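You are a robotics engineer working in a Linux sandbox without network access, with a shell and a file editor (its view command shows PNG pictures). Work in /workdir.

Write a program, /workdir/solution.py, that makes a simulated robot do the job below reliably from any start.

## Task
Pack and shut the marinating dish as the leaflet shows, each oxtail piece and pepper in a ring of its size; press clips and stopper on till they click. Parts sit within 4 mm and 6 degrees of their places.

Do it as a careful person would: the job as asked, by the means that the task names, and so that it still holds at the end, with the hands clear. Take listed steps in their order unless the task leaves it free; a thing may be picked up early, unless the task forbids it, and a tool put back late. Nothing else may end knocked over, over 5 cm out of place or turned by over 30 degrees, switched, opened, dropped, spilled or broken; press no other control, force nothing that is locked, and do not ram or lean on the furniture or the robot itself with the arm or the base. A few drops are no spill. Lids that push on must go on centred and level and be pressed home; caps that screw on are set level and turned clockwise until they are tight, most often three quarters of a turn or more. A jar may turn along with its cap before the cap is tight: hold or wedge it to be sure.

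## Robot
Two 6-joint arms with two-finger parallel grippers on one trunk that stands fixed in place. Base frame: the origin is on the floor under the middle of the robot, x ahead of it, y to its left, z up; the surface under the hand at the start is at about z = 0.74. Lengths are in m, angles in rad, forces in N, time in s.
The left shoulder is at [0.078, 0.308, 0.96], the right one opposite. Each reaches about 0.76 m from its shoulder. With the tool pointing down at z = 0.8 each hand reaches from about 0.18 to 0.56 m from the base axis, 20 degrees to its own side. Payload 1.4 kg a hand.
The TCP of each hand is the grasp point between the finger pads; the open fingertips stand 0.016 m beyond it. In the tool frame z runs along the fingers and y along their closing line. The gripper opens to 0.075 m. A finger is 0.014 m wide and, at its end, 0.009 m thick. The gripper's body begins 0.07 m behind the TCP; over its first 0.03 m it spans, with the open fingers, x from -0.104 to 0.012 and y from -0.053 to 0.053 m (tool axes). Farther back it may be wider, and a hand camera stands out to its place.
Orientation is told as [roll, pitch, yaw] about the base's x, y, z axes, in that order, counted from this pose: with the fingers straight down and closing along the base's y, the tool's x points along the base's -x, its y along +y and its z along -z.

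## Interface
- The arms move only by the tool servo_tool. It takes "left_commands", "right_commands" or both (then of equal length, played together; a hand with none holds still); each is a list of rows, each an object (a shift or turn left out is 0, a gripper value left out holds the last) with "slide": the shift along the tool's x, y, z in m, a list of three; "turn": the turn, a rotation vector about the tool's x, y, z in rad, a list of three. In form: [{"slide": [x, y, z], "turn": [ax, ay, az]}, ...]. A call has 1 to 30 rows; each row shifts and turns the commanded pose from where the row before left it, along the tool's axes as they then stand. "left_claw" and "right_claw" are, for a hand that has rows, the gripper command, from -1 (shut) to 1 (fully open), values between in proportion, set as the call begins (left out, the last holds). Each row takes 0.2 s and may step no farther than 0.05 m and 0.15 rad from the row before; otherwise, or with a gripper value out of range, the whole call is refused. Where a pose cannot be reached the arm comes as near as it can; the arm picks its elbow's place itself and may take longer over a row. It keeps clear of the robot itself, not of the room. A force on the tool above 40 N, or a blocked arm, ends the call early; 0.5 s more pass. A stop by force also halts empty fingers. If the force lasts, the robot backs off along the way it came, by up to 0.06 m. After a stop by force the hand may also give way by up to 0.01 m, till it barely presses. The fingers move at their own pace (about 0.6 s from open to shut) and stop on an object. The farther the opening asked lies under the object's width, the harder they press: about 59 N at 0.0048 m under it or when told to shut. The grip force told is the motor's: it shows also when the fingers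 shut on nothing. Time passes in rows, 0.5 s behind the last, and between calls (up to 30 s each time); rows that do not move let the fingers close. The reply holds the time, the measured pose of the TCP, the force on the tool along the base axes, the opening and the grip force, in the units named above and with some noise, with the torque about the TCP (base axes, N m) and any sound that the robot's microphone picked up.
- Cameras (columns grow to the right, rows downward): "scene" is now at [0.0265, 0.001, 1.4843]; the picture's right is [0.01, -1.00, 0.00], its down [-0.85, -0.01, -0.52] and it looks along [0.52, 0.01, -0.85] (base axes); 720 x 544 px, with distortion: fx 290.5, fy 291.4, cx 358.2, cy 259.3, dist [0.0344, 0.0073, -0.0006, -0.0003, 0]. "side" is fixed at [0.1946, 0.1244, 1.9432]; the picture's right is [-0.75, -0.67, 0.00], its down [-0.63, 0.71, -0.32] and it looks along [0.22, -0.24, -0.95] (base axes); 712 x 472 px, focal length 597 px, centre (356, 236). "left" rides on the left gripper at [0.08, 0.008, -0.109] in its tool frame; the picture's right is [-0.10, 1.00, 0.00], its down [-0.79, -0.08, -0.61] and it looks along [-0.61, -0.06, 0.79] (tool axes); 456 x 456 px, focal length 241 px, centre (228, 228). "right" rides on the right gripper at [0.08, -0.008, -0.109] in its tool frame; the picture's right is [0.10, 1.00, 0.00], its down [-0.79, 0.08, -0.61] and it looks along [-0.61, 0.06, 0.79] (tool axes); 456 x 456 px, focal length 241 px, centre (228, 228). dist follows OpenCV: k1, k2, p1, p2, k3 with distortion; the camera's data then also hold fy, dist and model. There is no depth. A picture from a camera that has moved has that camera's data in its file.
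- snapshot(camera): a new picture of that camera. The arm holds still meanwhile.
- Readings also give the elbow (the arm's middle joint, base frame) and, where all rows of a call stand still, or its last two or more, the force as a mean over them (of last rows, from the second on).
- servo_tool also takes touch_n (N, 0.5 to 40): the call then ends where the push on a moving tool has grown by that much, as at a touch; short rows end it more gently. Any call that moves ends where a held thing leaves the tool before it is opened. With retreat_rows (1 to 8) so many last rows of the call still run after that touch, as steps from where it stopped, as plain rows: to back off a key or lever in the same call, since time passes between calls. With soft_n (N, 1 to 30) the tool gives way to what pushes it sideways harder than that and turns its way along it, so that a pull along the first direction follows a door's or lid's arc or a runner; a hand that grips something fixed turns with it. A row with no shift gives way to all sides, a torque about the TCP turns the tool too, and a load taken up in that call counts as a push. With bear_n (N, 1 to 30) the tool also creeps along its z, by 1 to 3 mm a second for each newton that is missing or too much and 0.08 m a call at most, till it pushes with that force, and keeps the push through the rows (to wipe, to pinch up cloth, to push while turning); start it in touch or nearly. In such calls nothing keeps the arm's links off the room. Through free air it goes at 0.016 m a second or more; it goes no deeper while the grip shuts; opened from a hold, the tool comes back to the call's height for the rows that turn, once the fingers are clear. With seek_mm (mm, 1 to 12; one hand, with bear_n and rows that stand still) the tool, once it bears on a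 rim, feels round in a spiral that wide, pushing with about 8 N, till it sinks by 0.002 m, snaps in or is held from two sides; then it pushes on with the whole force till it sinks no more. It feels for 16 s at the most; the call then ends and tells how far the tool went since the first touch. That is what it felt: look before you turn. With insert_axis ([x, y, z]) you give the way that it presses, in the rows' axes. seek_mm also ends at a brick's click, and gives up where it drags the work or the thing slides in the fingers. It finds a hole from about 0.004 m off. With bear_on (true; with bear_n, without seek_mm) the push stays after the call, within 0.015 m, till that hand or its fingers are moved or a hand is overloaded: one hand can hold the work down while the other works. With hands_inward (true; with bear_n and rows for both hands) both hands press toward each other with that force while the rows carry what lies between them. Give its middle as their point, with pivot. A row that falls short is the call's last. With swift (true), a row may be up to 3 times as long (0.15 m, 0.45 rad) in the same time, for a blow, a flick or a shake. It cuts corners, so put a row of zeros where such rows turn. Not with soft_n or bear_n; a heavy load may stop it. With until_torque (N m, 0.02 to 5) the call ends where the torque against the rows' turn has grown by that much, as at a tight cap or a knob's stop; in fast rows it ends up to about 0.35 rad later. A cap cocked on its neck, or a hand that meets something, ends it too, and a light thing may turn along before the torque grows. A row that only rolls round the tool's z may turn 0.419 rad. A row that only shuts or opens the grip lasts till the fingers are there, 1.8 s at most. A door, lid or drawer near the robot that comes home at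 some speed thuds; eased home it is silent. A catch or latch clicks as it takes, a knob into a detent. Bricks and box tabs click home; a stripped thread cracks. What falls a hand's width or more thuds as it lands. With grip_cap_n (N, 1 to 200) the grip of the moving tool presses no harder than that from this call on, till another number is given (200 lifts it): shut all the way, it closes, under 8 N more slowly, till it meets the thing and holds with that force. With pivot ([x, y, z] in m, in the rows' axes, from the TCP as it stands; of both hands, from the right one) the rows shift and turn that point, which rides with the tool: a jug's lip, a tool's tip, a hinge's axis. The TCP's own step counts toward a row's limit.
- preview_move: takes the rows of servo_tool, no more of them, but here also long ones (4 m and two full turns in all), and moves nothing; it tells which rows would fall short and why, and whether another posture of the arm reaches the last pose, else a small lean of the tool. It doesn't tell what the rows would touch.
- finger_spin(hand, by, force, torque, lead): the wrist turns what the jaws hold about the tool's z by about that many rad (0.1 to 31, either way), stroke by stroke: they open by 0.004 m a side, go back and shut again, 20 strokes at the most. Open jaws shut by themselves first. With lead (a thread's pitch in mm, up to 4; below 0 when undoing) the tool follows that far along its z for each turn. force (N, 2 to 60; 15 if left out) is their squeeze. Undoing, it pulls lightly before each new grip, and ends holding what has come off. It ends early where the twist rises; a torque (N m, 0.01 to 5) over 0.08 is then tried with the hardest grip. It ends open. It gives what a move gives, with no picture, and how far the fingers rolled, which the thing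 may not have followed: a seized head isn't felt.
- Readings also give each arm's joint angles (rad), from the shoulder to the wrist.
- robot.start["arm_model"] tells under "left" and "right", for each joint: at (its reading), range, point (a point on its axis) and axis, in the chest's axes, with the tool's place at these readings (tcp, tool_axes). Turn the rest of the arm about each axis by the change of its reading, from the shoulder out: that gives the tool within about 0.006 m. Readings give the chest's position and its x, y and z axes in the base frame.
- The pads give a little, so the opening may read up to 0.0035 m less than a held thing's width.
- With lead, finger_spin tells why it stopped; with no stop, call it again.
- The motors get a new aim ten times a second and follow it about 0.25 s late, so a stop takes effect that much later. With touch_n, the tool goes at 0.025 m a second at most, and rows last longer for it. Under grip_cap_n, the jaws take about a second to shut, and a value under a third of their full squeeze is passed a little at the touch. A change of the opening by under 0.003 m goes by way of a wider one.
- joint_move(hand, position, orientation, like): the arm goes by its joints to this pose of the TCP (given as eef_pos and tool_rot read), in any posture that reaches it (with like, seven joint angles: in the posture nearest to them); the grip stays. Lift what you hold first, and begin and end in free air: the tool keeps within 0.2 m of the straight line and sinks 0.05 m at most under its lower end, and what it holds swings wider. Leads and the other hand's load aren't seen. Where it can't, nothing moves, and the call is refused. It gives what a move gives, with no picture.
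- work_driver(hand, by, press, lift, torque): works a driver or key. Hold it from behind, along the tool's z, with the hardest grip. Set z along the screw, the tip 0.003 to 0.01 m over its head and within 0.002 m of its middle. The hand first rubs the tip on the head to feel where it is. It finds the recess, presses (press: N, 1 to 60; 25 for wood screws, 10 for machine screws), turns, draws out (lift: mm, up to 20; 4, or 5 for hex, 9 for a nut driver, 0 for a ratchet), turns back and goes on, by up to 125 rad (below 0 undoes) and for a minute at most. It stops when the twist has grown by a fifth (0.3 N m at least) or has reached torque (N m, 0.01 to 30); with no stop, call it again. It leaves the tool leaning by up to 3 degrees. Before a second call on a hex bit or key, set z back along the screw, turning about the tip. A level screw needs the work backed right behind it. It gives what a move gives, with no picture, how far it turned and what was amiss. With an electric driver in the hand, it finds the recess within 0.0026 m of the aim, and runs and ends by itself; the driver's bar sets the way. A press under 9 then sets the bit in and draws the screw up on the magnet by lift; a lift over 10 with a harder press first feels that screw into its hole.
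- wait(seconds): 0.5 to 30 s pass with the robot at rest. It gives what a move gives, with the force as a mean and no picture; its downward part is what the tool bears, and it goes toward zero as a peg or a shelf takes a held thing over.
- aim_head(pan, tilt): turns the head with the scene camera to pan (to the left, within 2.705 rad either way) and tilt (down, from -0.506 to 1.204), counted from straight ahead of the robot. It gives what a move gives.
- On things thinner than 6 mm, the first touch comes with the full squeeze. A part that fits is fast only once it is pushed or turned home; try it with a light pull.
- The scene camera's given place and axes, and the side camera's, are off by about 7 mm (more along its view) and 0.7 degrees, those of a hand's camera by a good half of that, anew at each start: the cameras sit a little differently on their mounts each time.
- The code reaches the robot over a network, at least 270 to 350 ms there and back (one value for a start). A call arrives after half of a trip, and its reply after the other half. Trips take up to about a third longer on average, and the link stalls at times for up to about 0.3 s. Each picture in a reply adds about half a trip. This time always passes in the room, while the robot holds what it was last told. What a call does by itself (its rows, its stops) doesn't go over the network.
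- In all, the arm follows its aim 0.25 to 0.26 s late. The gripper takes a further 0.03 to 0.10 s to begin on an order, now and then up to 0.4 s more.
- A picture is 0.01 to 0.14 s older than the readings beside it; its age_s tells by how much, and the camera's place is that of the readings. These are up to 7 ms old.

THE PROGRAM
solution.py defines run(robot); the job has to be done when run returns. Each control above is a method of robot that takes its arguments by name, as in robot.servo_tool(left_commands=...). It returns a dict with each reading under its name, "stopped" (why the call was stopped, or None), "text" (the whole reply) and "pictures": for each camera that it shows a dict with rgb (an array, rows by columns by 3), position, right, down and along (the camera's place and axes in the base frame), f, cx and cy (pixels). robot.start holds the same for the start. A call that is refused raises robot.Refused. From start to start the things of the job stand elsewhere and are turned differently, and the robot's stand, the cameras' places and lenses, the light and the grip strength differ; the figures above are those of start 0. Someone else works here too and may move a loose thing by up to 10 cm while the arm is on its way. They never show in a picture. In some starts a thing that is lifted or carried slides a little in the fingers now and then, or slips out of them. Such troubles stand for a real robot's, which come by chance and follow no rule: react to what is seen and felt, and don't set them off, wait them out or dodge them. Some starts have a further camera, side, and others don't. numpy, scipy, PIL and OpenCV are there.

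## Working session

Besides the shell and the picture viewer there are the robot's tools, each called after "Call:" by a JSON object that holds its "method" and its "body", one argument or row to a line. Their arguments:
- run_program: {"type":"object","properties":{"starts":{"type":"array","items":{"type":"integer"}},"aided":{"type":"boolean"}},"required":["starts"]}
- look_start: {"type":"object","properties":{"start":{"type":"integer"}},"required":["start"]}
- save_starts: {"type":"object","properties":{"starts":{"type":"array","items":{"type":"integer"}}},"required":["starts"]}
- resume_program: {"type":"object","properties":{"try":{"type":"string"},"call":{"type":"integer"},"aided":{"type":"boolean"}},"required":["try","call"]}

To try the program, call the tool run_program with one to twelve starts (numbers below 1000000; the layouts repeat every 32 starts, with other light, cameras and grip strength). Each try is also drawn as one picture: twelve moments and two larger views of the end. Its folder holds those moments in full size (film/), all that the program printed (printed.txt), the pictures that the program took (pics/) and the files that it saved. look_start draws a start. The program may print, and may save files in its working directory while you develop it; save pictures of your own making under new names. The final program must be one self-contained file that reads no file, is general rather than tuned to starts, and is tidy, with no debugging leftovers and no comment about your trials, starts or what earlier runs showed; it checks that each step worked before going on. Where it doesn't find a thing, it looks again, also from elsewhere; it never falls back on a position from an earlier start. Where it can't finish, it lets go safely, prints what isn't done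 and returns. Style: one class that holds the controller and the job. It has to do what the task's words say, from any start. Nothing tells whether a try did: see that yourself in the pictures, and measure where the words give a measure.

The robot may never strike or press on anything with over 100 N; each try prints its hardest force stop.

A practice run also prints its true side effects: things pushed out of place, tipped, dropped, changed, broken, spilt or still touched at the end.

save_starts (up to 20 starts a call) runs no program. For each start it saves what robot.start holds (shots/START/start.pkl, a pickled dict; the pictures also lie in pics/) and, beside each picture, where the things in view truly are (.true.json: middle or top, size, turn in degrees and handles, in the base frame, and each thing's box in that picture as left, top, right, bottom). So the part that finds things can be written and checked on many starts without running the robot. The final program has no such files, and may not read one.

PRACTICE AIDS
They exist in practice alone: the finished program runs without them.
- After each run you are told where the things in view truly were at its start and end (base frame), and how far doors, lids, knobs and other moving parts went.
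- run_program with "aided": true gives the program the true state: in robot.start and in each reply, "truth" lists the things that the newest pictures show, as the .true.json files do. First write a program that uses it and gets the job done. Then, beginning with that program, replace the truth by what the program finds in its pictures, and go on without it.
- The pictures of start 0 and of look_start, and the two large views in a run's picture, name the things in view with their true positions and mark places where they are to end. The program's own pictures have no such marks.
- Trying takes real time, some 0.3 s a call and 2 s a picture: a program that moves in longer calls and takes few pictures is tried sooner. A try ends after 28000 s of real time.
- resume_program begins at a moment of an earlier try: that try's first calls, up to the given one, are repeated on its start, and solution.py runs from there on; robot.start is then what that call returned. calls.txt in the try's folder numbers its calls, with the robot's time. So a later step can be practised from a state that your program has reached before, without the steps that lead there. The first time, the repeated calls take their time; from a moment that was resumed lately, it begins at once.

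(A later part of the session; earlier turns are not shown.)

```bash
cd /workdir/dev; cat src/c_robot.py src/d_survey.py
```

```text
# ---------------------------------------------------------------- the controller and the job

@dataclass(eq=False)
class Thing:
    kind: Kind
    pose: np.ndarray
    size: float = 0.0               # of its patch, as long as a hand's camera has not told its kind
    seat: "Site" = None             # where it is in the dish, once it is there

    def blocks(self):
        return [Block(self.pose @ shift(x * MM, y * MM, (low + high) / 2 * MM),
                      np.array([half_x, half_y, (high - low) / 2]) * MM, corner * MM)
                for x, y, half_x, half_y, low, high, corner in self.kind.bulk]

    def hull(self):
        """Points round its bulk, in its own frame."""
        solids = [box(*bulk[:6]) if bulk[6] == 0 else lathe((bulk[2], bulk[4]), (bulk[2], bulk[5]), stretch=bulk[3] / bulk[2])[::2]
                  for bulk in self.kind.bulk]
        if self.kind in (RACK, LID):
            solids += [np.linspace(solids[0][a], solids[0][b], 9) for a, b in ((0, 2), (2, 6), (6, 4), (4, 0))]
        return np.vstack(solids)


@dataclass(eq=False)
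class Site:
    """A place to put a thing: on a host that it moves with, or on the table."""
    host: Thing
    offset: np.ndarray
    depth: float = 0.0              # how far the thing sinks in, from where it could first touch
    final: bool = False

    def pose(self):
        return self.host.pose @ self.offset if self.host else self.offset


@dataclass
class Carry:
    cost: float
    thing: Thing = None
    site: Site = None
    hand: str = None
    grip: Grip = None
    facing: float = 0.0             # the hand's turn on the thing
    tilt: float = 0.0               # its lean, fingers forward
    spin: float = 0.0               # the thing's turn on the site

    def grasp(self, shut=False):
        return (shut and self.grip.plain or self.grip).tool(self.facing, self.tilt)


@dataclass
class Arm:
    aim: np.ndarray                 # the commanded pose
    mount: np.ndarray               # the camera in the tool's frame, as given
    swing: float                    # the last reading of the first joint
    slack: float = 0.0              # where in its play that joint lies, from -1 to 1
    errors: np.ndarray = field(default_factory=lambda: USUAL_ERRORS.copy())
    calibrated: bool = False
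    parked: bool = False
    holds: Thing = None
    in_hand: np.ndarray = None      # the held thing in the tool's frame
    held_gap: float = 0.0
    came_from: np.ndarray = None


# An arm's errors: six joint offsets, a step of its base, a step of its camera, and the play of its first joint.
USUAL_ERRORS = np.r_[0, 0, 0, 0.02, np.zeros(14), 0.002]
ERROR_SPREAD = np.r_[0.012, 0.015, 0.015, 0.05, 0.04, 0.05, [0.012] * 3, 0.012, 0.015, 0.001, [0.006] * 3, [0.007] * 3, 0.001]
OPEN_TIPS = np.array([[6.8, -39, 13.5], [6.8, 39, 13.5]]) * MM
YAWS = np.arange(24) * 15 * DEG
TILTS = np.array([-30, -22, -15, -8, 0, 8, 16, 23, 30, 36, 42, 48, 54]) * DEG
SPINS = turn(2, YAWS)
EASY = 6.0          # a carry that costs more is weighed against two easier ones
HOVER = 0.045
STICTION = 0.0015   # by how much the first joint trails its command


class Setback(Exception):
    """A move did not go as planned; the step starts over with a fresh look."""


def camera_of(picture):
    pose = shift(*picture["position"])
    u, _, v = np.linalg.svd(np.c_[picture["right"], picture["down"], picture["along"]])
    pose[:3, :3] = u @ v
    return pose


def adjoint(pose):
    """Turns a small step in the axes of pose into the same step in the axes that pose is given in."""
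    axes, (x, y, z) = pose[:3, :3], pose[:3, 3]
    return np.block([[axes, np.array([[0, -z, y], [z, 0, -x], [-y, x, 0]]) @ axes], [np.zeros((3, 3)), axes]])


class DishPacker:
    def __init__(self, robot):
        self.robot = robot
        self.state = dict(robot.start)
        self.arms = {}
        for hand in SIDE:
            read = self.reading(hand)
            mount = np.linalg.solve(read, camera_of(robot.start["pictures"][hand]))
            self.arms[hand] = Arm(read, mount, inverse(hand, read)[0])
        self.things = []
        self.leaflets = []
        self.flanks = []
        self.heard = ""

    # ------------------------------------------------------------ where the hands truly are

    def call(self, name, **arguments):
        reply = getattr(self.robot, name)(**arguments)
        self.state.update(reply)
        self.heard += str(reply.get("heard", ""))
        for hand, arm in self.arms.items():
            swing = inverse(hand, self.reading(hand))[0]
            if abs(swing - arm.swing) > 0.0003:
                arm.slack, arm.swing = np.clip(arm.slack - (swing - arm.swing) / USUAL_ERRORS[18], -1, 1), swing
        return reply

    def reading(self, hand):
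        roll, pitch, yaw = self.state[hand + "_tool_rot"]
        return upright(*self.state[hand + "_eef_pos"], yaw) @ turn(1, pitch) @ turn(0, roll) @ DOWN

    def gap(self, hand):
        return self.state[hand + "_finger_gap"]

    @staticmethod
    def base(hand, errors):
        return shift(*SHOULDER[hand]) @ step(errors[6:12]) @ shift(*-SHOULDER[hand])

    def true_tool(self, hand, q, slack, errors):
        return self.base(hand, errors) @ forward(hand, q + errors[:6] + np.eye(6)[0] * slack * errors[18])

    def tool(self, hand):
        arm = self.arms[hand]
        return self.true_tool(hand, inverse(hand, self.reading(hand)), arm.slack, arm.errors)

    def joints(self, hand, poses):
        """The joint readings at which the tool truly has these poses."""
        arm = self.arms[hand]
        q = inverse(hand, np.linalg.inv(self.base(hand, arm.errors)) @ poses)
        return q - arm.errors[:6] - np.eye(6)[0] * arm.slack * arm.errors[18]

    def strain(self, hand, poses, spare=1.0):
        """A cost that grows toward the joints' limits and is infinite where the poses are out of reach."""
        q = self.joints(hand, poses)
        room = np.minimum(q - LOWEST, HIGHEST - q).min(-1) - 0.07 * spare
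        bend = q[..., 2] + min(self.arms[hand].errors[2], 0) - CRANK - 0.05 - 0.2 * spare
        return np.where((room < 0) | (bend < 0), np.inf, np.exp(-np.abs(room) / 0.1) + np.exp(-np.abs(bend) / 0.2))

    def room(self, hand, poses, gap, without=(), load=None, enough=0.05):
        """How far the gripper at these poses, with the points of its load, keeps from everything else."""
        own = GRIPPER + GRIPPER_OPENS * gap
        points = spread_over(poses, own if load is None else np.vstack([own, load]))
        blocks = self.leaflets + self.flanks + [b for thing in self.things if thing not in without for b in thing.blocks()]
        least = clearance(points, blocks, enough)
        near = poses[:, 0, 3] < 0.36
        if near.any():
            x, y, z = np.moveaxis(spread_over(forward(hand, self.joints(hand, poses[near]).T), own), -1, 0)
            post = np.hypot(x - SHOULDER[hand][0], y - SHOULDER[hand][1]) - 0.08
            trunk = np.minimum(post, np.maximum.reduce([x - 0.168, z - 0.862, np.abs(y) - 0.445])).min(1)
            least[near] = np.minimum(least[near], np.where(trunk > 0, np.inf, trunk - 0.01))
        return least

    # ------------------------------------------------------------ moving

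    def drive(self, hand, aims, rest=1, gap=None, **options):
        """Command these poses, one a row, then rest; False if the move was cut short."""
        arm = self.arms[hand]
        twists = [between(a, b) for a, b in zip([arm.aim] + aims, aims)]
        rows = [{"slide": t[:3].tolist(), "turn": t[3:].tolist()} for t in twists] + [{}] * rest
        if gap is not None:
            options[hand + "_claw"] = float(np.clip(2 * gap / WIDEST - 1, -1, 1))
        for first in range(0, len(rows), 30):
            reply = self.call("servo_tool", **{hand + "_commands": rows[first:first + 30]}, **options)
            if reply["stopped"] or "out of reach" in reply["text"] or "would meet" in reply["text"]:
                arm.aim = self.reading(hand)
                return False
        arm.aim = aims[-1] if aims else arm.aim
        return True

    def glide(self, hand, poses, pace=0.035, keep_lag=True, **options):
        """Lead the tool through these poses, starting and ending gently; pace is the longest row."""
        arm = self.arms[hand]
        now = inverse(hand, self.reading(hand))
        path = np.vstack([now, self.joints(hand, np.array(poses))])
        lag = inverse(hand, arm.aim) - now
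        swing = path[-1, 0] - now[0]
        if abs(swing) > 0.0008:
            lag[0] = math.copysign(max(STICTION, lag[0] * np.sign(swing)), swing)
        marks = [forward(hand, q) for q in path]
        hops = np.array([between(a, b) for a, b in zip(marks, marks[1:])])
        rows = np.maximum(np.linalg.norm(hops[:, :3], axis=1) / pace, np.linalg.norm(hops[:, 3:], axis=1) / 0.125)
        rows = np.r_[0, np.cumsum(rows + 1e-6)]
        count = math.ceil(rows[-1] + 1.5 * min(rows[-1], 1.5))
        speed = np.minimum(np.minimum(np.arange(count), np.arange(count)[::-1]) * 0.35 + 0.3, 1)
        share = np.cumsum(speed) / speed.sum()
        aims = [np.array([np.interp(s * rows[-1], rows, column) for column in path.T]) + lag * (1 if keep_lag else 1 - s)
                for s in share]
        arm.parked = False
        return self.drive(hand, [forward(hand, q) for q in aims], **options)

    def straight(self, hand, goal, pace=0.02, **options):
        start = self.tool(hand)
        twist = between(start, goal)
        count = int(np.linalg.norm(twist[:3]) / 0.01) + 1
        return self.glide(hand, [start @ step(twist * (k + 1) / count) for k in range(count)], pace, **options)

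    def lower(self, hand, goal, heights):
        """Sink slowly to these heights over the goal; each stage takes out the miss of the one before."""
        for height in heights:
            if not self.straight(hand, shift(z=height) @ goal, 0.007):
                raise Setback("the " + hand + " hand met something on its way down")
        return (shift(z=-heights[-1]) @ self.tool(hand) - goal)[:3, 3]

    def travel(self, hand, goal, gap=None):
        """Go to the goal through free air, in an arc about the shoulder that keeps a load level."""
        arm = self.arms[hand]

        def polar(pose):
            x, y, _ = pose[:3, 3] - SHOULDER[hand]
            yaw, pitch, roll = Rotation.from_matrix((pose @ DOWN)[:3, :3]).as_euler("ZYX")
            return np.array([math.atan2(y, x), math.hypot(x, y), pose[2, 3], wrap(yaw - math.atan2(y, x)), pitch, roll])

        def poses_through(keys):
            keys = np.vstack([np.linspace(a, b, 2 + int(np.abs((b - a) * (25, 70, 70, 9, 9, 9)).max()))[1:]
                              for a, b in zip(keys, keys[1:])])
            poses = turn(2, keys[:, 0] + keys[:, 3]) @ turn(1, keys[:, 4]) @ turn(0, keys[:, 5]) @ DOWN
            poses[:, :2, 3] = SHOULDER[hand][:2] + keys[:, 1:2] * np.c_[np.cos(keys[:, 0]), np.sin(keys[:, 0])]
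            poses[:, 2, 3] = keys[:, 2]
            return poses

        def raised(key, height, radius):
            top = np.r_[key[0], np.clip(key[1], 0.3, radius), max(key[2], height), key[3:]]
            return [key, key + (top - key) * (0, 0.15, 0.6, 0, 0, 0), top]

        first, last = polar(self.tool(hand)), polar(goal)
        load = apply(arm.in_hand, arm.holds.hull()) if arm.holds else None
        width = max(self.gap(hand), gap or 0)
        routes = [[first, last]] + [raised(first, height, radius) + raised(last, height, radius)[::-1]
                                    for radius in (0.7, 0.5, 0.44, 0.38, 0.32) for height in (0.86, 0.89, 0.93)]
        ends = self.room(hand, np.array([self.tool(hand), goal]), width, [arm.holds], load)
        best, most = None, -np.inf
        for keys in routes:
            poses = poses_through(keys)
            if np.isfinite(self.strain(hand, poses[1:-1], 0.0)).all():
                away = [np.linalg.norm(poses[:, :3, 3] - end[:3, 3], axis=1) for end in (self.tool(hand), goal)]
                wanted = np.minimum(np.minimum(ends[0] + 0.15 * away[0], ends[1] + 0.15 * away[1]) - 0.003, 0.024)
                spare = (self.room(hand, poses, width, [arm.holds], load) - wanted).min()
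                if spare > most:
                    best, most = poses, spare
                if spare > 0:
                    break
        if best is None or most < -0.012:
            raise Setback("no free way for the " + hand + " hand")
        if not self.glide(hand, best, 0.03 if arm.holds else 0.042, keep_lag=False, gap=gap):
            raise Setback("the " + hand + " hand was stopped on its way")

    def park(self, hand):
        if not self.arms[hand].parked:
            self.travel(hand, upright(*SHOULDER[hand], -SIDE[hand] * 95 * DEG) @ shift(0.3) @ DOWN)
            self.arms[hand].parked = True

    # ------------------------------------------------------------ looking with a hand

    def look(self, hand):
        arm = self.arms[hand]
        picture = self.robot.snapshot(camera=hand)["pictures"][hand]
        view = View(picture, None)
        view.joints, view.slack = inverse(hand, camera_of(picture) @ np.linalg.inv(arm.mount)), arm.slack
        view.tool = self.true_tool(hand, view.joints, view.slack, arm.errors)
        view.camera = view.tool @ arm.mount @ step(arm.errors[12:18])
        for side in (1, -1):
            finger = apply(view.tool, (FINGER + (0, self.gap(hand) / 2, 0)) * (1, side, 1))
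            view.hide(finger[:8])
            view.hide(finger[4:])
        view.hidden[285:] = 1
        return view

    def viewpoints(self, hand, points, margin=0.03):
        """Tool poses from which the camera sees these points, and a cost for each."""
        arm = self.arms[hand]
        middle = points.mean(0)
        mount = arm.mount @ step(arm.errors[12:18])
        x, y, _ = middle - SHOULDER[hand]
        yaw, tilt, roll, distance = (a.ravel() for a in np.meshgrid(
            np.arange(-105, 106, 15) * DEG, np.arange(-25, 36, 12) * DEG, np.array([-18, 0, 18]) * DEG,
            [0.17, 0.21, 0.25, 0.30, 0.36]))
        poses = turn(2, math.atan2(y, x) + yaw) @ turn(1, -tilt) @ turn(0, roll) @ DOWN
        ray = mount[:3, :3] @ (0, -0.44, 0.9)
        poses[:, :3, 3] = middle - (poses[:, :3, :3] @ (mount[:3, 3] + ray * distance[:, None])[..., None])[..., 0]
        cameras = poses @ mount
        local = (points - cameras[:, None, :3, 3]) @ cameras[:, :3, :3]
        right, down = local[..., 0] / local[..., 2], local[..., 1] / local[..., 2]
        in_view = ((np.abs(right) < 0.88) & (down > -0.88) & (down < -0.17) & (local[..., 2] > 0)).mean(1)
        slant = np.arccos(np.clip((cameras[:, 2, 3] - middle[2]) / distance, -1, 1))
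        cost = 4 * (1 - in_view) + (slant / (40 * DEG)) ** 2 + distance / 0.12 + self.strain(hand, poses)
        keep = np.argsort(cost)[:min(500, np.isfinite(cost).sum())]
        if len(keep):
            load = apply(arm.in_hand, arm.holds.hull()) if arm.holds else None
            keep = keep[self.room(hand, poses[keep], WIDEST, [arm.holds], load) > margin]
        if not len(keep):
            raise Setback("no place to look from")
        return poses[keep], cost[keep]

    def go_and_look(self, hand, points, unlike=(), margin=0.03):
        """Take a picture of these points, from a posture unlike those of the given views."""
        poses, cost = self.viewpoints(hand, points, margin)
        q = self.joints(hand, poses)
        cost = cost + 0.3 * np.abs(q - inverse(hand, self.reading(hand))).max(1)
        for view in unlike:
            cost = cost + 4 * np.exp(-np.linalg.norm((q - view.joints) * (2, 1, 1, 1.5, 2, 1), axis=1) ** 2 / 1.2)
        self.travel(hand, poses[cost.argmin()], None if self.arms[hand].holds else WIDEST)
        return self.look(hand)

    # ------------------------------------------------------------ learning an arm's errors

    def learn(self, hand, landmark, sights, tips):
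        """Solve for the arm's errors from its sights of the landmark and of the fingertips."""
        arm = self.arms[hand]

        def misses(x):
            mount = arm.mount @ step(x[12:18])
            out = [(x[:19] - USUAL_ERRORS) / ERROR_SPREAD, x[19:] / (0.002, 0.002, 0.0005, 0.001, 0.001, 0.01)]
            for q, slack, seen, whiten in sights:
                out.append(whiten @ between(self.true_tool(hand, q, slack, x) @ mount @ seen, landmark @ step(x[19:])))
            if tips is not None:
                local = apply(np.linalg.inv(mount), OPEN_TIPS)
                out.append((local[:, :2] / local[:, 2:] - tips).ravel() / 0.003)
            return np.concatenate(out)

        x = least_squares(misses, np.r_[arm.errors, np.zeros(6)], x_scale=0.01, loss="soft_l1", f_scale=2.5,
                          ftol=1e-4, max_nfev=12).x
        arm.errors = x[:19]
        return landmark @ step(x[19:])

    def rack_from_head(self):
        view, rack = self.survey(), self.one(RACK)
        guess = search(RACK, view, rack.pose, 0.03, np.arange(-6, 7, 2) * DEG, 0.002)
        return fit(RACK, view, guess, [0.01, 0.01, 1e-4, 1e-4, 1e-4, 0.1], (3, 2, 2)).pose

    def calibrate(self, hand):
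        """Look at the rack in several postures and at the fingertips, to learn where hand and camera truly are."""
        arm, landmark = self.arms[hand], self.rack_from_head()
        arm.errors, pose = USUAL_ERRORS.copy(), landmark
        views, sights, tips = [], [], None
        while len(sights) < 6:
            if len(views) - len(sights) >= 4:
                raise Setback("the " + hand + " camera cannot make out the rack")
            view = self.go_and_look(hand, apply(pose, box(0, 0, 105, 65, PLATE, PLATE)), views, 0.03 if len(sights) > 1 else 0.045)
            views.append(view)
            guess = search(RACK, view, pose, 0.05, np.arange(-12, 13, 3) * DEG, 0.005)
            sight = fit(RACK, view, guess, [0.02, 0.02, 0.02, 0.07, 0.07, 0.1], (16, 12, 8, 5, 3, 2, 2))
            if sight.holes < 8 or sight.support < 0.45:
                continue
            seen = np.linalg.solve(view.camera, sight.pose)
            wobble = adjoint(np.linalg.inv(seen)) * np.repeat([0.4 * MM, 0.12 * DEG], 3)
            spread = np.linalg.inv(sight.weight + np.eye(6)) + wobble @ wobble.T
            sights.append((view.joints, view.slack, seen, np.linalg.cholesky(np.linalg.inv(spread)).T))
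            if len(sights) >= 5 and (pixels := fingertips([v.rgb for v in views])) is not None:
                tips = (pixels - view.centre) / view.focal
            pose = self.learn(hand, landmark, sights, tips)
        moved = between(landmark, self.rack_from_head())
        if np.linalg.norm(moved[:2]) > 0.004 or abs(moved[5]) > 2 * DEG:
            arm.errors = USUAL_ERRORS.copy()
            raise Setback("the rack was moved while the " + hand + " hand looked at it")
        arm.calibrated = True

    # ------------------------------------------------------------ knowing where things are

    def all(self, *kinds):
        return [thing for thing in self.things if thing.kind in kinds]

    def loose(self, *kinds):
        return [thing for thing in self.all(*kinds) if not thing.seat]

    def one(self, kind):
        if not self.all(kind):
            raise Setback("the " + kind.name + " is not to be seen")
        return self.all(kind)[0]

    def update(self, thing, pose):
        """Note a thing's new pose; the dish and all that is in or on it move as one."""
        level = upright(pose[0, 3], pose[1, 3], thing.pose[2, 3], heading(pose))
        if thing.seat or thing.kind is DISH:
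            change = level @ np.linalg.inv(upright(*thing.pose[:3, 3], heading(thing.pose)))
            for other in self.things:
                if other.seat or other.kind is DISH:
                    other.pose = change @ other.pose
        else:
            thing.pose = level

    def grounds(self, kind):
        """What a thing of this kind may stand on, highest first: (pose, half length, half width)."""
        out = [(lid.pose @ shift(z=LID_TOP * MM), 0.125, 0.082) for lid in self.all(LID) if kind not in (LID, RACK, TRAY)]
        for dish in self.all(DISH):
            if kind in (LID, RACK):
                out.append((dish.pose @ shift(z=(RIM - 4) * MM), 0.125, 0.082))
            elif kind is not TRAY:
                out.append((dish.pose @ shift(z=(FLOOR + PLATE) * MM), 0.121, 0.078))
        return out + [(tray.pose @ shift(z=0.004), 0.115, 0.072) for tray in self.all(TRAY) if kind is not TRAY]

    def spot(self, view, kinds):
        """The things of these kinds that the picture shows, best first; those that are known stay as they are."""
        kind, height = kinds[-1], kinds[-1].patch[1] * MM
        dish = self.all(DISH)
        found = []
        for unlike, size, pose in patches(kind, view, TABLE):
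            if kinds == OXTAIL:
                unlike = min(unlike, max(0.3, unlike - 0.35))
            pixel = view.pixels(pose[:3, 3] + (0, 0, height))
            if unlike > 0.6 or not -0.8 < pose[1, 3] < 0.58:
                continue
            same = [thing for thing in self.all(*kinds)
                    if np.linalg.norm((view.on_level(pixel, thing.pose[2, 3] + height) - thing.pose[:3, 3])[:2]) < 0.024]
            for ground, half_x, half_y in self.grounds(kind):
                point = view.on_level(pixel, ground[2, 3] + height) - (0, 0, height)
                if (np.abs(apply(np.linalg.inv(ground), point)[:2]) < (half_x, half_y)).all():
                    pose = upright(*point, heading(pose))
                    break
            far = max(0.0, apart(pose, dish[0].pose) - 0.45) if dish else 0.0
            found.append((0.0, same[0]) if same else (unlike + 3 * far, Thing(kind, pose, size)))
        return [thing for _, thing in sorted(found, key=lambda entry: entry[0]) if not thing.seat]

    def restock(self, view, kinds, everywhere=True):
        """Bring the list of loose things of these kinds up to date; the head's picture shows nearly all of the table."""
        wanted = sum(COUNT[kind] for kind in kinds) - len(self.all(*kinds)) + len(self.loose(*kinds))
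        if wanted:
            old, seen = self.loose(*kinds), self.spot(view, kinds)
            kept = list(dict.fromkeys(seen + old if everywhere else old + seen))[:wanted]
            self.things = [thing for thing in self.things if thing not in old] + kept
            for thing in kept:
                if thing not in old and thing.kind in (LID, TRAY):
                    turns = np.arange(0, 180, 3) if thing.kind is LID else np.arange(-9, 10, 3)
                    guess = search(thing.kind, view, thing.pose, 0.009, turns * DEG, 0.003)
                    thing.pose = fit(thing.kind, view, guess, [0.01, 0.01, 1e-4, 1e-4, 1e-4, 0.1], (3, 2)).pose
            self.rank_oxtail()

    def rank_oxtail(self):
        """Of the pieces whose size no hand has seen from close by, the smallest are taken for the small ones."""
        small = COUNT[SMALL] - sum(not thing.size for thing in self.all(SMALL))
        for rank, thing in enumerate(sorted((t for t in self.all(*OXTAIL) if t.size), key=lambda t: t.size)):
            thing.kind = SMALL if rank < small else LARGE

    def find_dish(self, view):
        clear = view.hidden.copy()
        for thing in self.loose(LID, TRAY):
            if thing.pose[2, 3] < TABLE + 0.03:
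                view.hide(apply(thing.pose, thing.hull()))
        known = self.all(DISH)
        if known:
            guess = search(DISH, view, known[0].pose, 0.16, np.arange(-40, 41, 5) * DEG, 0.008)
        else:
            guess = search(DISH, view, upright(0.42, -0.1, TABLE), 0.32, np.arange(0, 180, 7.5) * DEG, 0.012)
        guess = search(DISH, view, guess, 0.012, np.arange(-6, 7, 2) * DEG, 0.002)
        sight = fit(DISH, view, guess, [0.01, 0.01, 1e-4, 1e-4, 1e-4, 0.1], (3, 2))
        view.hidden = clear
        if sight.support < 0.5:
            return
        if not known:
            self.things.append(Thing(DISH, sight.pose))
        elif apart(sight.pose, known[0].pose) > 0.014 or abs(wrap(heading(sight.pose) - heading(known[0].pose))) > 4 * DEG:
            self.update(known[0], sight.pose)

    def hide_leaflets(self, view):
        for block in self.leaflets:
            face = apply(block.pose, [(-0.05, y, z) for y in (-0.215, 0.215) for z in (-0.15, 0.15)])
            if view.local(face)[:, 2].min() > 0.02:
                view.hide(face)

    def survey(self):
        """Park both arms and see with the head's camera where everything is."""
        for hand in SIDE:
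            self.park(hand)
        picture = self.robot.snapshot(camera="scene")["pictures"]["scene"]
        view = View(picture, camera_of(picture))
        self.leaflets = self.leaflets or [Block(shift(*foot) @ turn(1, 31 * DEG) @ shift(0.05, 0, 0.15), np.array([0.05, 0.21, 0.15]))
                                          for foot in leaflet_feet(view)]
        self.hide_leaflets(view)
        first = not self.all(DISH)
        if not first:
            self.find_dish(view)
        for kind in (TRAY, RACK, LID):
            self.restock(view, (kind,))
        if first:
            self.find_dish(view)
        for kinds in ((PEPPER,), OXTAIL, (CLIP,), (STOPPER,)):
            self.restock(view, kinds)
        if self.things:
            span = np.vstack([apply(thing.pose, thing.hull()) for thing in self.things])[:, 1]
            self.flanks = [Block(shift(0.6, y, TABLE), np.array([0.42, 0.3, 0.11]))
                           for y in (max(span.max(), 0.3) + 0.42, min(span.min(), -0.5) - 0.42)]
        return view

    def scan(self, kinds):
        """Go over the table with the hands' cameras till all things of these kinds are found."""
        def missing():
            return len(self.all(*kinds)) < sum(COUNT[kind] for kind in kinds)

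        if missing():
            self.survey()
        for x, y in ((x, y) for x in (0.19, 0.4, 0.6) for y in (-0.28, -0.08, -0.48, 0.12, 0.32)):
            hand = "right" if y < 0 else "left"
            if missing() and self.arms[hand].calibrated:
                self.park(OTHER[hand])
                try:
                    view = self.go_and_look(hand, box(x / MM, y / MM, 60, 110, TABLE / MM, TABLE / MM))
                except Setback:
                    continue
                self.hide_leaflets(view)
                self.restock(view, kinds, everywhere=False)

    def locate(self, view, thing, span=0.024, free=False):
        """The thing's pose in a hand's picture, or None if it is not about where it should be."""
        kind, clear = thing.kind, view.hidden.copy()
        big = kind in (DISH, RACK, LID, TRAY)
        for other in self.things:
            held = any(arm.holds is other for arm in self.arms.values())
            covers = other.kind not in (DISH, LID, TRAY) and (held or big and other.seat and other.pose[2, 3] > thing.pose[2, 3] - 0.01)
            if other is not thing and covers and (held or other.kind is not RACK):
                view.hide(apply(other.pose, other.hull()))
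        guess = search(kind, view, thing.pose, span, np.linspace(-kind.swing, kind.swing, 7 if kind.swing else 1), 0.003)
        if big:
            spread = [0.01, 0.01, 0.012, 0.1, 0.1, 0.1] if free else [0.01, 0.01, 0.004, 0.01, 0.01, 0.1]
        else:
            spread = [0.01, 0.01, 0.001, 0.005, 0.005, 0.3 if kind.swing else 1e-4]
        sight = fit(kind, view, guess, spread, (8, 6, 5, 3, 2, 2) if big else (6, 5, 3, 2))
        view.hidden = clear
        blur = np.sqrt(np.diag(np.linalg.inv(sight.weight + np.diag(np.power(spread, -2.0))))[:2]).max()
        return sight.pose if sight.support > 0.45 and sight.seen > (0.12 if big else 0.5) and blur < (0.004 if big else 0.002) else None

    def tell_size(self, view, thing):
        """From close by, the curry on a piece of oxtail tells whether it is small or large."""
        for _, size, pose in patches(LARGE, view, thing.pose[2, 3]):
            whole = view.shows(view.pixels(apply(pose, lathe((size / 2 / MM + 5, 32))))).all()
            if thing.size and whole and size > 0.025 and apart(pose, thing.pose) < 0.028:
                thing.kind, thing.pose, thing.size = LARGE if size > 0.041 else SMALL, pose, 0.0
                self.rank_oxtail()
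```

```bash
cd /workdir/dev; cat src/e_job.py; cat wrap.py pdev.py
```

```text
    # ------------------------------------------------------------ planning a carry

    def rise(self, pose):
        """How far a thing must be lifted from this pose before it can be moved sideways."""
        dish = self.one(DISH).pose
        inside = (np.abs(between(dish, pose)[:2]) < (0.125, 0.082)).all()
        return max(HOVER, dish[2, 3] + RIM * MM + 0.02 - pose[2, 3]) if inside else HOVER

    def options(self, thing, pose, taking, makeshifts=False):
        """For each hand and grip, the cost of each turn (rows) and tilt (columns) of the hand at that pose."""
        tables = {}
        for hand in SIDE:
            for grip in (grip for grip in thing.kind.grips if makeshifts or not grip.plain):
                poses = pose @ grip.tool(YAWS[:, None], TILTS[None])
                cost = self.strain(hand, poses) + self.strain(hand, shift(z=self.rise(pose)) @ poses, 0.6)
                cost = cost / 2 + taking * grip.cost + (TILTS / (25 * DEG)) ** 2
                cost[~np.isin(ANY, grip.turns if grip.plain else ANY)] = np.inf
                reached = np.isfinite(cost)
                if reached.any():
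                    gap = min((grip.width + (grip.spare if taking else 7)) * MM, WIDEST)
                    room = self.room(hand, poses[reached], gap, [thing], enough=0.016) - MM
                    cost[reached] += np.where(room < 0, np.inf, 4 * np.exp(-np.abs(room) / 0.003))
                    tables[hand, grip] = cost
        return tables

    def carries(self, thing, site, taking, leaving, turns=(0,)):
        """The cheapest carry for each turn of the thing at its source (rows) and on the site (columns)."""
        best = np.full((len(turns), 24), Carry(np.inf))
        for hand, grip in (key for key in taking if (key[0], key[1].plain or key[1]) in leaving):
            facing = np.array(grip.turns)
            cost = (taking[hand, grip][(facing + np.array(turns)[:, None]) % 24][:, None]
                    + leaving[hand, grip.plain or grip][(facing + np.arange(24)[:, None]) % 24][None]).reshape(len(turns), 24, -1)
            for row, col in np.argwhere(np.isfinite(cost.min(-1))):
                i, j = divmod(cost[row, col].argmin(), len(TILTS))
                if cost[row, col].min() < best[row, col].cost:
                    best[row, col] = Carry(cost[row, col].min(), thing, site, hand, grip, YAWS[facing[i]], TILTS[j], YAWS[col])
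        return best

    def resting_places(self, thing, takers, leavers):
        """Free places between the hands, each with the turns in which the thing fits there."""
        view, dish = self.survey(), self.one(DISH)
        outline_ = apply(thing.pose, thing.hull() * 1.1)
        rim = thing.hull() * (1, 1, 0)
        rim = rim * (1 + 0.012 / np.linalg.norm(rim, axis=1, keepdims=True))
        places = []
        for colour, height in (("wood", TABLE), ("white", TABLE + 0.004)):
            free = view.chart(colour, height)
            if colour == "wood":
                own = view.on_level(view.pixels(outline_), height)[:, :2] - CHART[0, 0, :2]
                cv2.fillConvexPoly(free, cv2.convexHull(np.rint(own / CELL).astype(np.int32)), 1)
            else:
                free &= np.any([Block(tray.pose, np.array([0.108, 0.065, 1])).distance(CHART) < 0 for tray in self.all(TRAY)], 0)
            room = cv2.distanceTransform(cv2.medianBlur(free, 3), cv2.DIST_L2, 3) * CELL
            for row, col in np.argwhere(room[::8, ::8] > np.abs(rim[:, 1]).max() * 0.9) * 8:
                pose = shift(*CHART[row, col, :2], height)
                cells = np.rint(((rim @ SPINS[:, :3, :3].transpose(0, 2, 1))[..., 1::-1]) / CELL).astype(int) + (row, col)
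                fits = (room[tuple(np.moveaxis(np.clip(cells, 0, np.array(room.shape) - 1), -1, 0))] > 0).all(1)
                if fits.any():
                    places.append((Site(None, pose), fits, 2 * math.exp(-room[row, col] / 0.03)))
        if thing.kind is RACK:
            crosswise = np.abs(np.sin(YAWS)) > 0.85
            places += [(Site(dish, shift(x, 0, RIM * MM)), crosswise, 0.5) for x in (-0.03, 0.0, 0.03)]

        def effort(place):
            reach = {hand: np.linalg.norm(place[0].pose()[:2, 3] - SHOULDER[hand][:2]) for hand in SIDE}
            return place[2] + sum(min(((reach[hand] - 0.36) / 0.17) ** 2 for hand in hands) for hands in (takers, leavers))

        chosen = []
        for place in sorted(places, key=effort):
            if len(chosen) < 12 and all(place[0].host or apart(place[0].pose(), c[0].pose()) > 0.03 for c in chosen):
                chosen.append(place)
        return chosen

    def relay(self, thing, seat):
        """The first of two carries that bring the thing to its seat, with the cost of both."""
        taking, leaving = self.options(thing, thing.pose, True, True), self.options(thing, seat.pose(), False)
        takers, leavers = ({hand for (hand, _), cost in tables.items() if np.isfinite(cost).any()} for tables in (taking, leaving))
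        best = Carry(np.inf)
        for site, fits, _ in self.resting_places(thing, takers, leavers) if takers and leavers else []:
            there = self.options(thing, site.pose(), True)
            second = self.carries(thing, seat, there, leaving, ANY)
            for k, first in enumerate(self.carries(thing, site, taking, there)[0]):
                cost = first.cost + min(second[k, turn_].cost for turn_ in thing.kind.turns)
                if fits[k] and cost < best.cost:
                    best = replace(first, cost=cost)
        return best

    def plan(self, things, seats):
        """The next carry: of a fair match of things to seats the hardest first, and by way of a resting place if need be."""
        direct = np.empty((len(things), len(seats)), object)
        for i, thing in enumerate(things):
            taking = self.options(thing, thing.pose, True)
            for j, seat in enumerate(seats):
                carries = self.carries(thing, seat, taking, self.options(thing, seat.pose(), False))
                direct[i, j] = min(carries[0, list(thing.kind.turns)], key=lambda carry: carry.cost)
                if apart(thing.pose, seat.pose()) < 0.015 and np.isfinite(direct[i, j].cost):
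                    return direct[i, j]
        costs = np.array([[min(carry.cost, 30.0) for carry in row] for row in direct])
        pairs = sorted(zip(*linear_sum_assignment(costs)), key=lambda pair: (costs[pair] > EASY, -costs[pair]))
        for i, j in pairs:
            best = direct[i, j]
            if best.cost > EASY:
                relay = self.relay(things[i], seats[j])
                best = relay if relay.cost + 0.5 < best.cost else best
            if np.isfinite(best.cost):
                return best
        raise Setback("no hand can bring the " + things[0].kind.name + " to its place")

    # ------------------------------------------------------------ taking and putting

    def above(self, hand, pose, gap, least, without=()):
        """The lowest pose straight over this one that is in reach and well clear of everything."""
        poses = np.array([shift(z=least + extra) @ pose for extra in (0, 0.012, 0.024, 0.036)])
        poses = poses[:max(1, np.isfinite(self.strain(hand, poses, 0.5)).sum())]
        return poses[np.minimum(self.room(hand, poses, gap, without), 0.018).argmax()]

    def take(self, carry):
        """Pick the thing up; False if a close look shows it so changed that the carry must be planned anew."""
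        hand, thing, arm = carry.hand, carry.thing, self.arms[carry.hand]
        kind, before, gap = thing.kind, thing.pose, min((carry.grip.width + carry.grip.spare) * MM, WIDEST)
        self.travel(hand, self.above(hand, before @ carry.grasp(), gap, self.rise(before), [thing]), gap)
        view = self.look(hand)
        if kind in OXTAIL:
            self.tell_size(view, thing)
        pose = self.locate(view, thing)
        if pose is None:
            self.things.remove(thing)
            raise Setback("the " + kind.name + " is not where it was seen")
        pose = pose @ turn(2, math.pi * round(wrap(heading(before) - heading(pose)) / math.pi))
        self.update(thing, pose)
        for other in self.things:
            if other is not thing and not other.seat and min(b.distance(pose[:3, 3]) for b in other.blocks()) < 0.07:
                if (seen := self.locate(view, other, 0.018)) is not None:
                    self.update(other, seen)
        turned = wrap(heading(pose) - heading(before))
        if kind in OXTAIL and abs(turned) < (15 * DEG if kind is LARGE else 1.0):
            carry.facing, carry.spin, turned = carry.facing - turned, carry.spin + turned, 0.0
        goal = shift(z=pose[2, 3] - thing.pose[2, 3]) @ thing.pose @ carry.grasp()
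        if (thing.kind is not kind or apart(pose, before) > 0.014 or abs(turned) > 12 * DEG
                or not np.isfinite(self.strain(hand, goal, 0.4)) or self.room(hand, goal[None], gap, [thing])[0] < 0):
            return False
        if self.lower(hand, goal, (0.036, 0.013, 0))[2] > 0.006:
            raise Setback("the hand does not get down to the " + kind.name)
        self.drive(hand, [], 3, gap=0, grip_cap_n=kind.force)
        if not -9 < self.gap(hand) / MM - carry.grip.width < 6:
            raise Setback("the fingers have not got the " + kind.name)
        arm.holds, arm.held_gap, arm.came_from = thing, self.gap(hand), self.tool(hand)
        arm.in_hand = np.linalg.solve(self.tool(hand), goal @ np.linalg.inv(carry.grasp(shut=True)))
        arm.in_hand[1, 3] = 0.0
        if not self.straight(hand, shift(z=self.rise(before) + 0.005) @ self.tool(hand)):
            raise Setback("the " + kind.name + " did not come up")
        return True

    def check_hold(self, hand, view):
        """See how the held thing lies in the fingers now."""
        arm = self.arms[hand]
        thing, kind = arm.holds, arm.holds.kind
        if self.gap(hand) < arm.held_gap - 0.006:
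            raise Setback("the " + kind.name + " has slipped out")
        guess = view.tool @ arm.in_hand
        along = guess[:3, :3].T @ view.tool[:3, :3]
        tips = 0.05 if kind in (RACK, LID, CLIP) else 0.005
        spread = np.kron(np.eye(2), along) @ np.diag([0.004, 0.0012, 0.002, tips / 3, tips, tips / 2])
        start = search(kind, view, guess, 0.006, [0], 0.002)
        sight = fit(kind, view, guess, spread @ spread.T, (6, 5, 3, 2, 2), start)
        if sight.support > 0.4:
            arm.in_hand = np.linalg.solve(view.tool, sight.pose)
        thing.pose = view.tool @ arm.in_hand

    def take_aim(self, carry, peek=False):
        """Look at the held thing and at its host; return the tool's pose that has the thing on its site."""
        hand, host, arm = carry.hand, carry.site.host, self.arms[carry.hand]
        view = self.look(hand)
        self.check_hold(hand, view)
        site = carry.site.pose()
        if host:
            if peek:
                view = self.peek(hand, view, host)
            pose = self.locate(view, host)
            if pose is None:
                raise Setback("the " + host.kind.name + " is not where it was seen")
            self.update(host, pose)
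            site = pose @ carry.site.offset
            site = upright(*site[:3, 3], heading(site)) if carry.thing.kind not in (RACK, LID) else site
        goal = site @ turn(2, carry.spin) @ np.linalg.inv(arm.in_hand)
        if carry.thing.kind.turns == ANY:
            goal = view.tool.copy()
            goal[:3, 3] += site[:3, 3] - (view.tool @ arm.in_hand)[:3, 3]
        return goal

    def peek(self, hand, view, host):
        """Step aside, so that the held thing does not hide its host from the camera."""
        arm = self.arms[hand]
        view.hide(apply(arm.holds.pose, arm.holds.hull()))
        marks = apply(host.pose, np.array([(x, y, RIM) for x, y in fourfold(125, 82) + fourfold(153, 38) + fourfold(60, 82)]) * MM)
        steps = np.array([(r * math.cos(a), r * math.sin(a), 0.01) for r in (0.07, 0.11) for a in YAWS[::2]])
        poses = np.array([shift(*s) @ view.tool for s in steps])
        cost = self.strain(hand, poses, 0.6) - view.shows(view.pixels(marks - steps[:, None])).sum(1) + 10 * np.linalg.norm(steps, axis=1)
        cost[self.room(hand, poses, self.gap(hand), [arm.holds], apply(arm.in_hand, arm.holds.hull())) < 0.012] = np.inf
        if np.isfinite(cost.min()) and not self.straight(hand, poses[cost.argmin()]):
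            raise Setback("the " + hand + " hand was stopped on its way")
        view = self.look(hand)
        self.check_hold(hand, view)
        return view

    def press(self, hand, force, seek=None):
        """Press straight down, feeling round for the way in if asked, then take the push off again."""
        down = {"insert_axis": (-self.tool(hand)[2, :3]).tolist()}
        self.drive(hand, [], 6, bear_n=force, **down, **({"seek_mm": seek} if seek else {}))
        self.drive(hand, [], 6, bear_n=2, **down)
        self.arms[hand].aim = self.reading(hand)

    def release(self, hand):
        arm = self.arms[hand]
        thing, arm.holds = arm.holds, None
        thing.pose = self.tool(hand) @ arm.in_hand
        self.drive(hand, [], 3, gap=arm.held_gap + 0.01)
        self.straight(hand, shift(z=self.rise(thing.pose)) @ self.tool(hand), keep_lag=False)

    def put(self, carry):
        hand, site, arm, kind = carry.hand, carry.site, self.arms[carry.hand], carry.thing.kind
        goal = site.pose() @ turn(2, carry.spin) @ np.linalg.inv(arm.in_hand)
        self.travel(hand, shift(z=self.rise(site.pose()) + 0.004) @ goal)
        goal = self.take_aim(carry, peek=kind in (RACK, LID))
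        if kind in (RACK, LID):
            self.straight(hand, shift(z=self.rise(site.pose())) @ goal)
        if not site.final:
            self.lower(hand, goal, (0.015, -0.003))
        elif kind in FOOD:
            self.lower(hand, goal, (site.depth + 0.005, 0.015))
            self.lower(hand, self.take_aim(carry), (0.011, -0.003))
        elif kind in (RACK, LID):
            self.lower(hand, goal, (site.depth + 0.016, site.depth + 0.005))
            if self.lower(hand, goal, (site.depth - 0.012,))[2] > 0.006 or kind is LID:
                self.press(hand, 15 if kind is LID else 5, 5)
            if kind is RACK:
                self.lower(hand, goal, (0.012, -0.003))
        else:
            self.click(carry, goal)
        self.release(hand)

    def click(self, carry, goal):
        """Lead a clip or the stopper in by sight, and press till it clicks."""
        hand, depth = carry.hand, carry.site.depth
        for _ in range(4):
            self.heard = ""
            for _ in range(3):
                self.lower(hand, goal, (depth + 0.016, depth + 0.006))
                goal = self.take_aim(carry)
                if apart(goal, self.tool(hand)) < 0.0012:
                    break
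            self.lower(hand, goal, (depth - 0.005,))
            self.press(hand, 25, 4)
            if "snap" in self.heard or "click" in self.heard:
                return
            self.straight(hand, shift(z=depth + 0.025) @ goal)
        raise Setback("the " + carry.thing.kind.name + " does not click")

    def confirm(self, carry):
        """Look where the thing has come to rest; it counts as done only if that is its seat."""
        hand, thing, site, kind = carry.hand, carry.thing, carry.site, carry.thing.kind
        thing.pose = site.pose() @ turn(2, carry.spin)
        if not site.final:
            return
        if kind in (RACK, LID):
            view = self.go_and_look(hand, apply(site.host.pose, box(0, 0, 125, 82, RIM, RIM)))
        else:
            view = self.look(hand)
        host = self.locate(view, site.host)
        if host is None:
            view = self.go_and_look(hand, apply(site.host.pose, site.host.hull()))
            host = self.locate(view, site.host)
        if host is None:
            raise Setback("the " + site.host.kind.name + " is not where it was seen")
        self.update(site.host, host)
        thing.pose = host @ site.offset @ turn(2, carry.spin)
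        pose = self.locate(view, thing, 0.015, free=True)
        if pose is None:
            self.things.remove(thing)
            raise Setback("the " + kind.name + " is not where it was put")
        miss = between(host @ site.offset @ turn(2, carry.spin), pose)
        thing.pose = site.pose() @ turn(2, carry.spin) @ step(miss)
        if self.sits(kind, miss):
            thing.seat = site

    @staticmethod
    def sits(kind, miss):
        off, tilt = np.linalg.norm(miss[:2]), np.linalg.norm(miss[3:5])
        if kind in (CLIP, STOPPER):
            return True
        if kind in FOOD:
            return off < 0.0028
        return off < 0.003 and tilt < 1.4 * DEG and miss[2] < 0.0035 and abs(miss[5]) < 3 * DEG

    # ------------------------------------------------------------ the job

    def let_go(self):
        """Free both hands: what is still held goes back to where it came from."""
        for hand, arm in self.arms.items():
            if arm.holds and self.gap(hand) < arm.held_gap - 0.006:
                self.things.remove(arm.holds)
                arm.holds = None
            if not arm.holds and self.gap(hand) < WIDEST - 0.012:
                self.drive(hand, [], 3, gap=self.gap(hand) + 0.01)
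            if self.tool(hand)[2, 3] < 0.86:
                self.straight(hand, shift(z=min(0.07, 0.87 - self.tool(hand)[2, 3])) @ self.tool(hand))
            if arm.holds:
                self.travel(hand, shift(z=self.rise(arm.came_from @ arm.in_hand)) @ arm.came_from)
                self.lower(hand, arm.came_from, (0.015, -0.002))
                self.release(hand)

    def advance(self, kind, host, offsets, depth):
        """Make one move toward filling these seats; True once they are all filled."""
        filled = [thing.seat.offset for thing in self.all(kind) if thing.seat]
        if len(filled) == len(offsets):
            return True
        self.scan(OXTAIL if kind in OXTAIL else (kind,))
        self.one(kind)
        for hand, arm in self.arms.items():
            if not arm.calibrated and (hand == "left" or kind is not RACK):
                self.calibrate(hand)
        seats = [Site(self.one(host), offset, depth, True) for offset in offsets if not any(offset is f for f in filled)]
        if not self.loose(kind):
            raise Setback("a " + kind.name + " is not to be seen")
        carry = self.plan(self.loose(kind), seats)
        if not self.arms[carry.hand].calibrated:
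            self.calibrate(carry.hand)
            return False
        self.park(OTHER[carry.hand])
        if self.take(carry):
            self.put(carry)
            self.confirm(carry)
        return False

    def work(self, kind, host, offsets, depth):
        """Fill these seats; after a setback, free the hands, look afresh and go on. True if it worked."""
        setbacks, troubled = 0, False
        for _ in range(6 + 8 * len(offsets)):
            try:
                if troubled:
                    self.let_go()
                    self.survey()
                    troubled = False
                if self.advance(kind, host, offsets, depth):
                    return True
            except Setback as setback:
                print("Trying again:", setback)
                setbacks, troubled = setbacks + 1, True
                if setbacks > 4 + len(offsets):
                    break
        return False

    def run(self):
        self.call("aim_head", pan=-0.12, tilt=1.0)
        self.survey()
        left = [kind.name for kind, _, _, _ in STEPS]
        for kind, host, offsets, depth in STEPS:
            if not self.work(kind, host, offsets, depth):
                break
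            left.remove(kind.name)
        self.let_go()
        for hand in SIDE:
            self.park(hand)
        print("Not done: " + ", ".join(left) if left else "The dish is packed and shut.")


def run(robot):
    DishPacker(robot).run()
import pickle as _pk, time as _tm
np.set_printoptions(precision=3,suppress=True,linewidth=170)
KINDS={'clip':CLIP,'dish':DISH,'rack':RACK,'lid':LID,'pepper':PEPPER,'small':SMALL,'large':LARGE,'stopper':STOPPER}
def kindof(t): return next((v for k,v in KINDS.items() if k in t['name']),None)
def tpose(t): return upright(*t['centre'][:2],t['foot_top_z'][0],t['yaw']*DEG)
def mmdeg(x): return np.r_[x[:3]/MM,x[3:6]/DEG].round(1)
class Logged:
    def __init__(s,robot):
        s.r=robot;s.start=robot.start;s.Refused=robot.Refused;s.log=[('start',{},dict(robot.start))];s.truth=robot.start.get('truth');s.notes=[]
    def __getattr__(s,name):
        def f(**kw):
            r=getattr(s.r,name)(**kw);s.log.append((name,kw,dict(r)))
            if r.get('truth') and r.get('pictures'): s.truth=r['truth']
            return r
        return f
    def save(s): _pk.dump(s.log,open('log.pkl','wb'))
def tp(t):
    P=tpose(t);return P@turn(2,math.pi/2) if kindof(t) in (CLIP,LARGE,SMALL) else P
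_fit=fit;_last=[None]
def fit(*a,**k):
    _last[0]=_fit(*a,**k);return _last[0]
def f1(x): return '['+' '.join('%.1f'%v for v in np.ravel(x))+']'
class Dev(DishPacker):
    def note(s,*a):
        s.f.write(f"{len(s.robot.log)-1} {s.state['time_s']:.0f}s "+' '.join(map(str,a))+'\n');s.f.flush()
    def true(s,kind,pose):
        c=[t for t in s.robot.truth or [] if kindof(t) is kind or (kind in OXTAIL and kindof(t) in OXTAIL)]
        t=min(c,key=lambda t:apart(tp(t),pose)) if c else None
        return t if t and apart(tp(t),pose)<.08 else None
    def err(s,kind,pose):
        t=s.true(kind,pose)
        if not t: return ''
        return 'err'+f1(np.r_[(pose[:3,3]-tp(t)[:3,3])/MM,wrap(heading(pose)-heading(tp(t)),math.pi)/DEG])+(' WRONGSIZE' if kindof(t) is not kind else '')
    def rel(s,c):
        t=s.true(c.thing.kind,c.thing.pose);h=c.site.host and s.true(c.site.host.kind,c.site.host.pose)
        if not(t and h): return ''
        H=tp(h);H=H@turn(2,math.pi*round(wrap(heading(c.site.host.pose)-heading(H))/math.pi))
        e=between(H@c.site.offset@turn(2,c.spin),tp(t));y=wrap(heading(tp(t))-heading(H@c.site.offset@turn(2,c.spin)),math.pi)
        P=np.linalg.solve(H@c.site.offset@turn(2,c.spin),tp(t))
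        return 'TRUE'+f1(np.r_[P[:3,3]/MM,y/DEG])+f" tilt {t['tilt']}"
    def call(s,name,**k):
        r=super().call(name,**k)
        if r.get('heard') or r.get('stopped') or 'out of reach' in r['text']: s.note('  !!',r.get('heard',''),r.get('stopped') or '',*[l[:200] for l in r['text'].split('\n') if 'reach' in l])
        return r
    def look(s,h):
        v=super().look(h);s.robot.log[-1][1].update(camera_pose=v.camera,tool=v.tool,hidden=np.packbits(v.hidden),tag='',items=[]);v.items=s.robot.log[-1][1]['items'];return v
    def sg(s):
        g=_last[0];return f'sup {g.support:.2f} seen {g.seen:.2f} h{g.holes}'
    def locate(s,view,thing,*a,**k):
        p=super().locate(view,thing,*a,**k);q=_last[0].pose
        if hasattr(view,'items'): view.items.append((thing.kind.name,q))
        s.note('   locate',thing.kind.name,'NONE' if p is None else '',s.sg(),'moved',f1(mmdeg(between(thing.pose,q))),s.err(thing.kind,q));return p
    def check_hold(s,h,view):
        arm=s.arms[h];b=arm.in_hand.copy();super().check_hold(h,view);q=arm.holds.pose;view.items.append((arm.holds.kind.name,q))
        s.note('   hold',s.sg(),'gap %.1f'%(s.gap(h)/MM),'moved',f1(mmdeg(between(b,arm.in_hand))),s.err(arm.holds.kind,q))
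    def calibrate(s,h):
        super().calibrate(h);s.note('calibrated',h,f1(s.arms[h].errors[:6]/DEG),f1(mmdeg(s.arms[h].errors[6:12])),f1(mmdeg(s.arms[h].errors[12:18])))
    def survey(s):
        v=super().survey();s.note('survey',len(s.things),' '.join(f'{t.kind.name[:4]}{s.err(t.kind,t.pose)[3:]}' for t in s.things if not t.seat and t.kind is not TRAY));return v
    def plan(s,*a):
        t=_tm.process_time();c=super().plan(*a);g=c.grip
        s.note('PLAN',c.thing.kind.name,f1(c.thing.pose[:3,3]/MM),c.hand,'seat' if c.site.final else 'REST',f1(c.site.pose()[:3,3]/MM),f'cost {c.cost:.1f} w{g.width} face {c.facing/DEG:.0f} tilt {c.tilt/DEG:.0f} spin {c.spin/DEG:.0f}',f'skew {g.skew/DEG:.0f} roll {g.roll/DEG:.0f}' if g.plain else '','cpu %.1f'%(_tm.process_time()-t));return c
    def st(s,h): return f"F{f1(s.state[h+'_contact_force'])} lag{f1((s.arms[h].aim[:3,3]-s.reading(h)[:3,3])/MM)}"
    def lower(s,h,goal,heights):
        m=super().lower(h,goal,heights);s.note('  lower',f1(np.array(heights)/MM),'miss',f1(m/MM),s.st(h));return m
    def press(s,h,*a,**k):
        T=s.tool(h);r=super().press(h,*a,**k);s.note('  press',a,k,'went',f1((s.tool(h)-T)[:3,3]/MM),s.st(h));return r
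    def take(s,c):
        r=super().take(c);s.note(' take',r,'gap %.1f'%(s.gap(c.hand)/MM));return r
    def take_aim(s,c,*a,**k):
        g=super().take_aim(c,*a,**k);s.note('  aim: tool off',f1(mmdeg(between(g,s.tool(c.hand)))),'world',f1((s.tool(c.hand)-g)[:3,3]/MM),s.rel(c));return g
    def sits(s,kind,miss):
        r=super().sits(kind,miss);s.note('  sits',r,f1(mmdeg(miss)));return r
    def confirm(s,c):
        try: super().confirm(c)
        finally: s.note(' CONFIRM',c.thing.kind.name,bool(c.thing.seat),s.rel(c))
_init=Setback.__init__
def run(robot):
    r=Logged(robot);s=Dev(r);s.f=open('notes.txt','w')
    def init(e,*a): _init(e,*a);s.note('SETBACK',*a)
    Setback.__init__=init
    try: s.probe() if hasattr(s,'probe') else s.run()
    finally:
        for n,k,x in r.log:
            for p in x.get('pictures',{}).values(): p['rgb']=cv2.imencode('.png',p['rgb'])[1]
        r.save();s.note('END')
```

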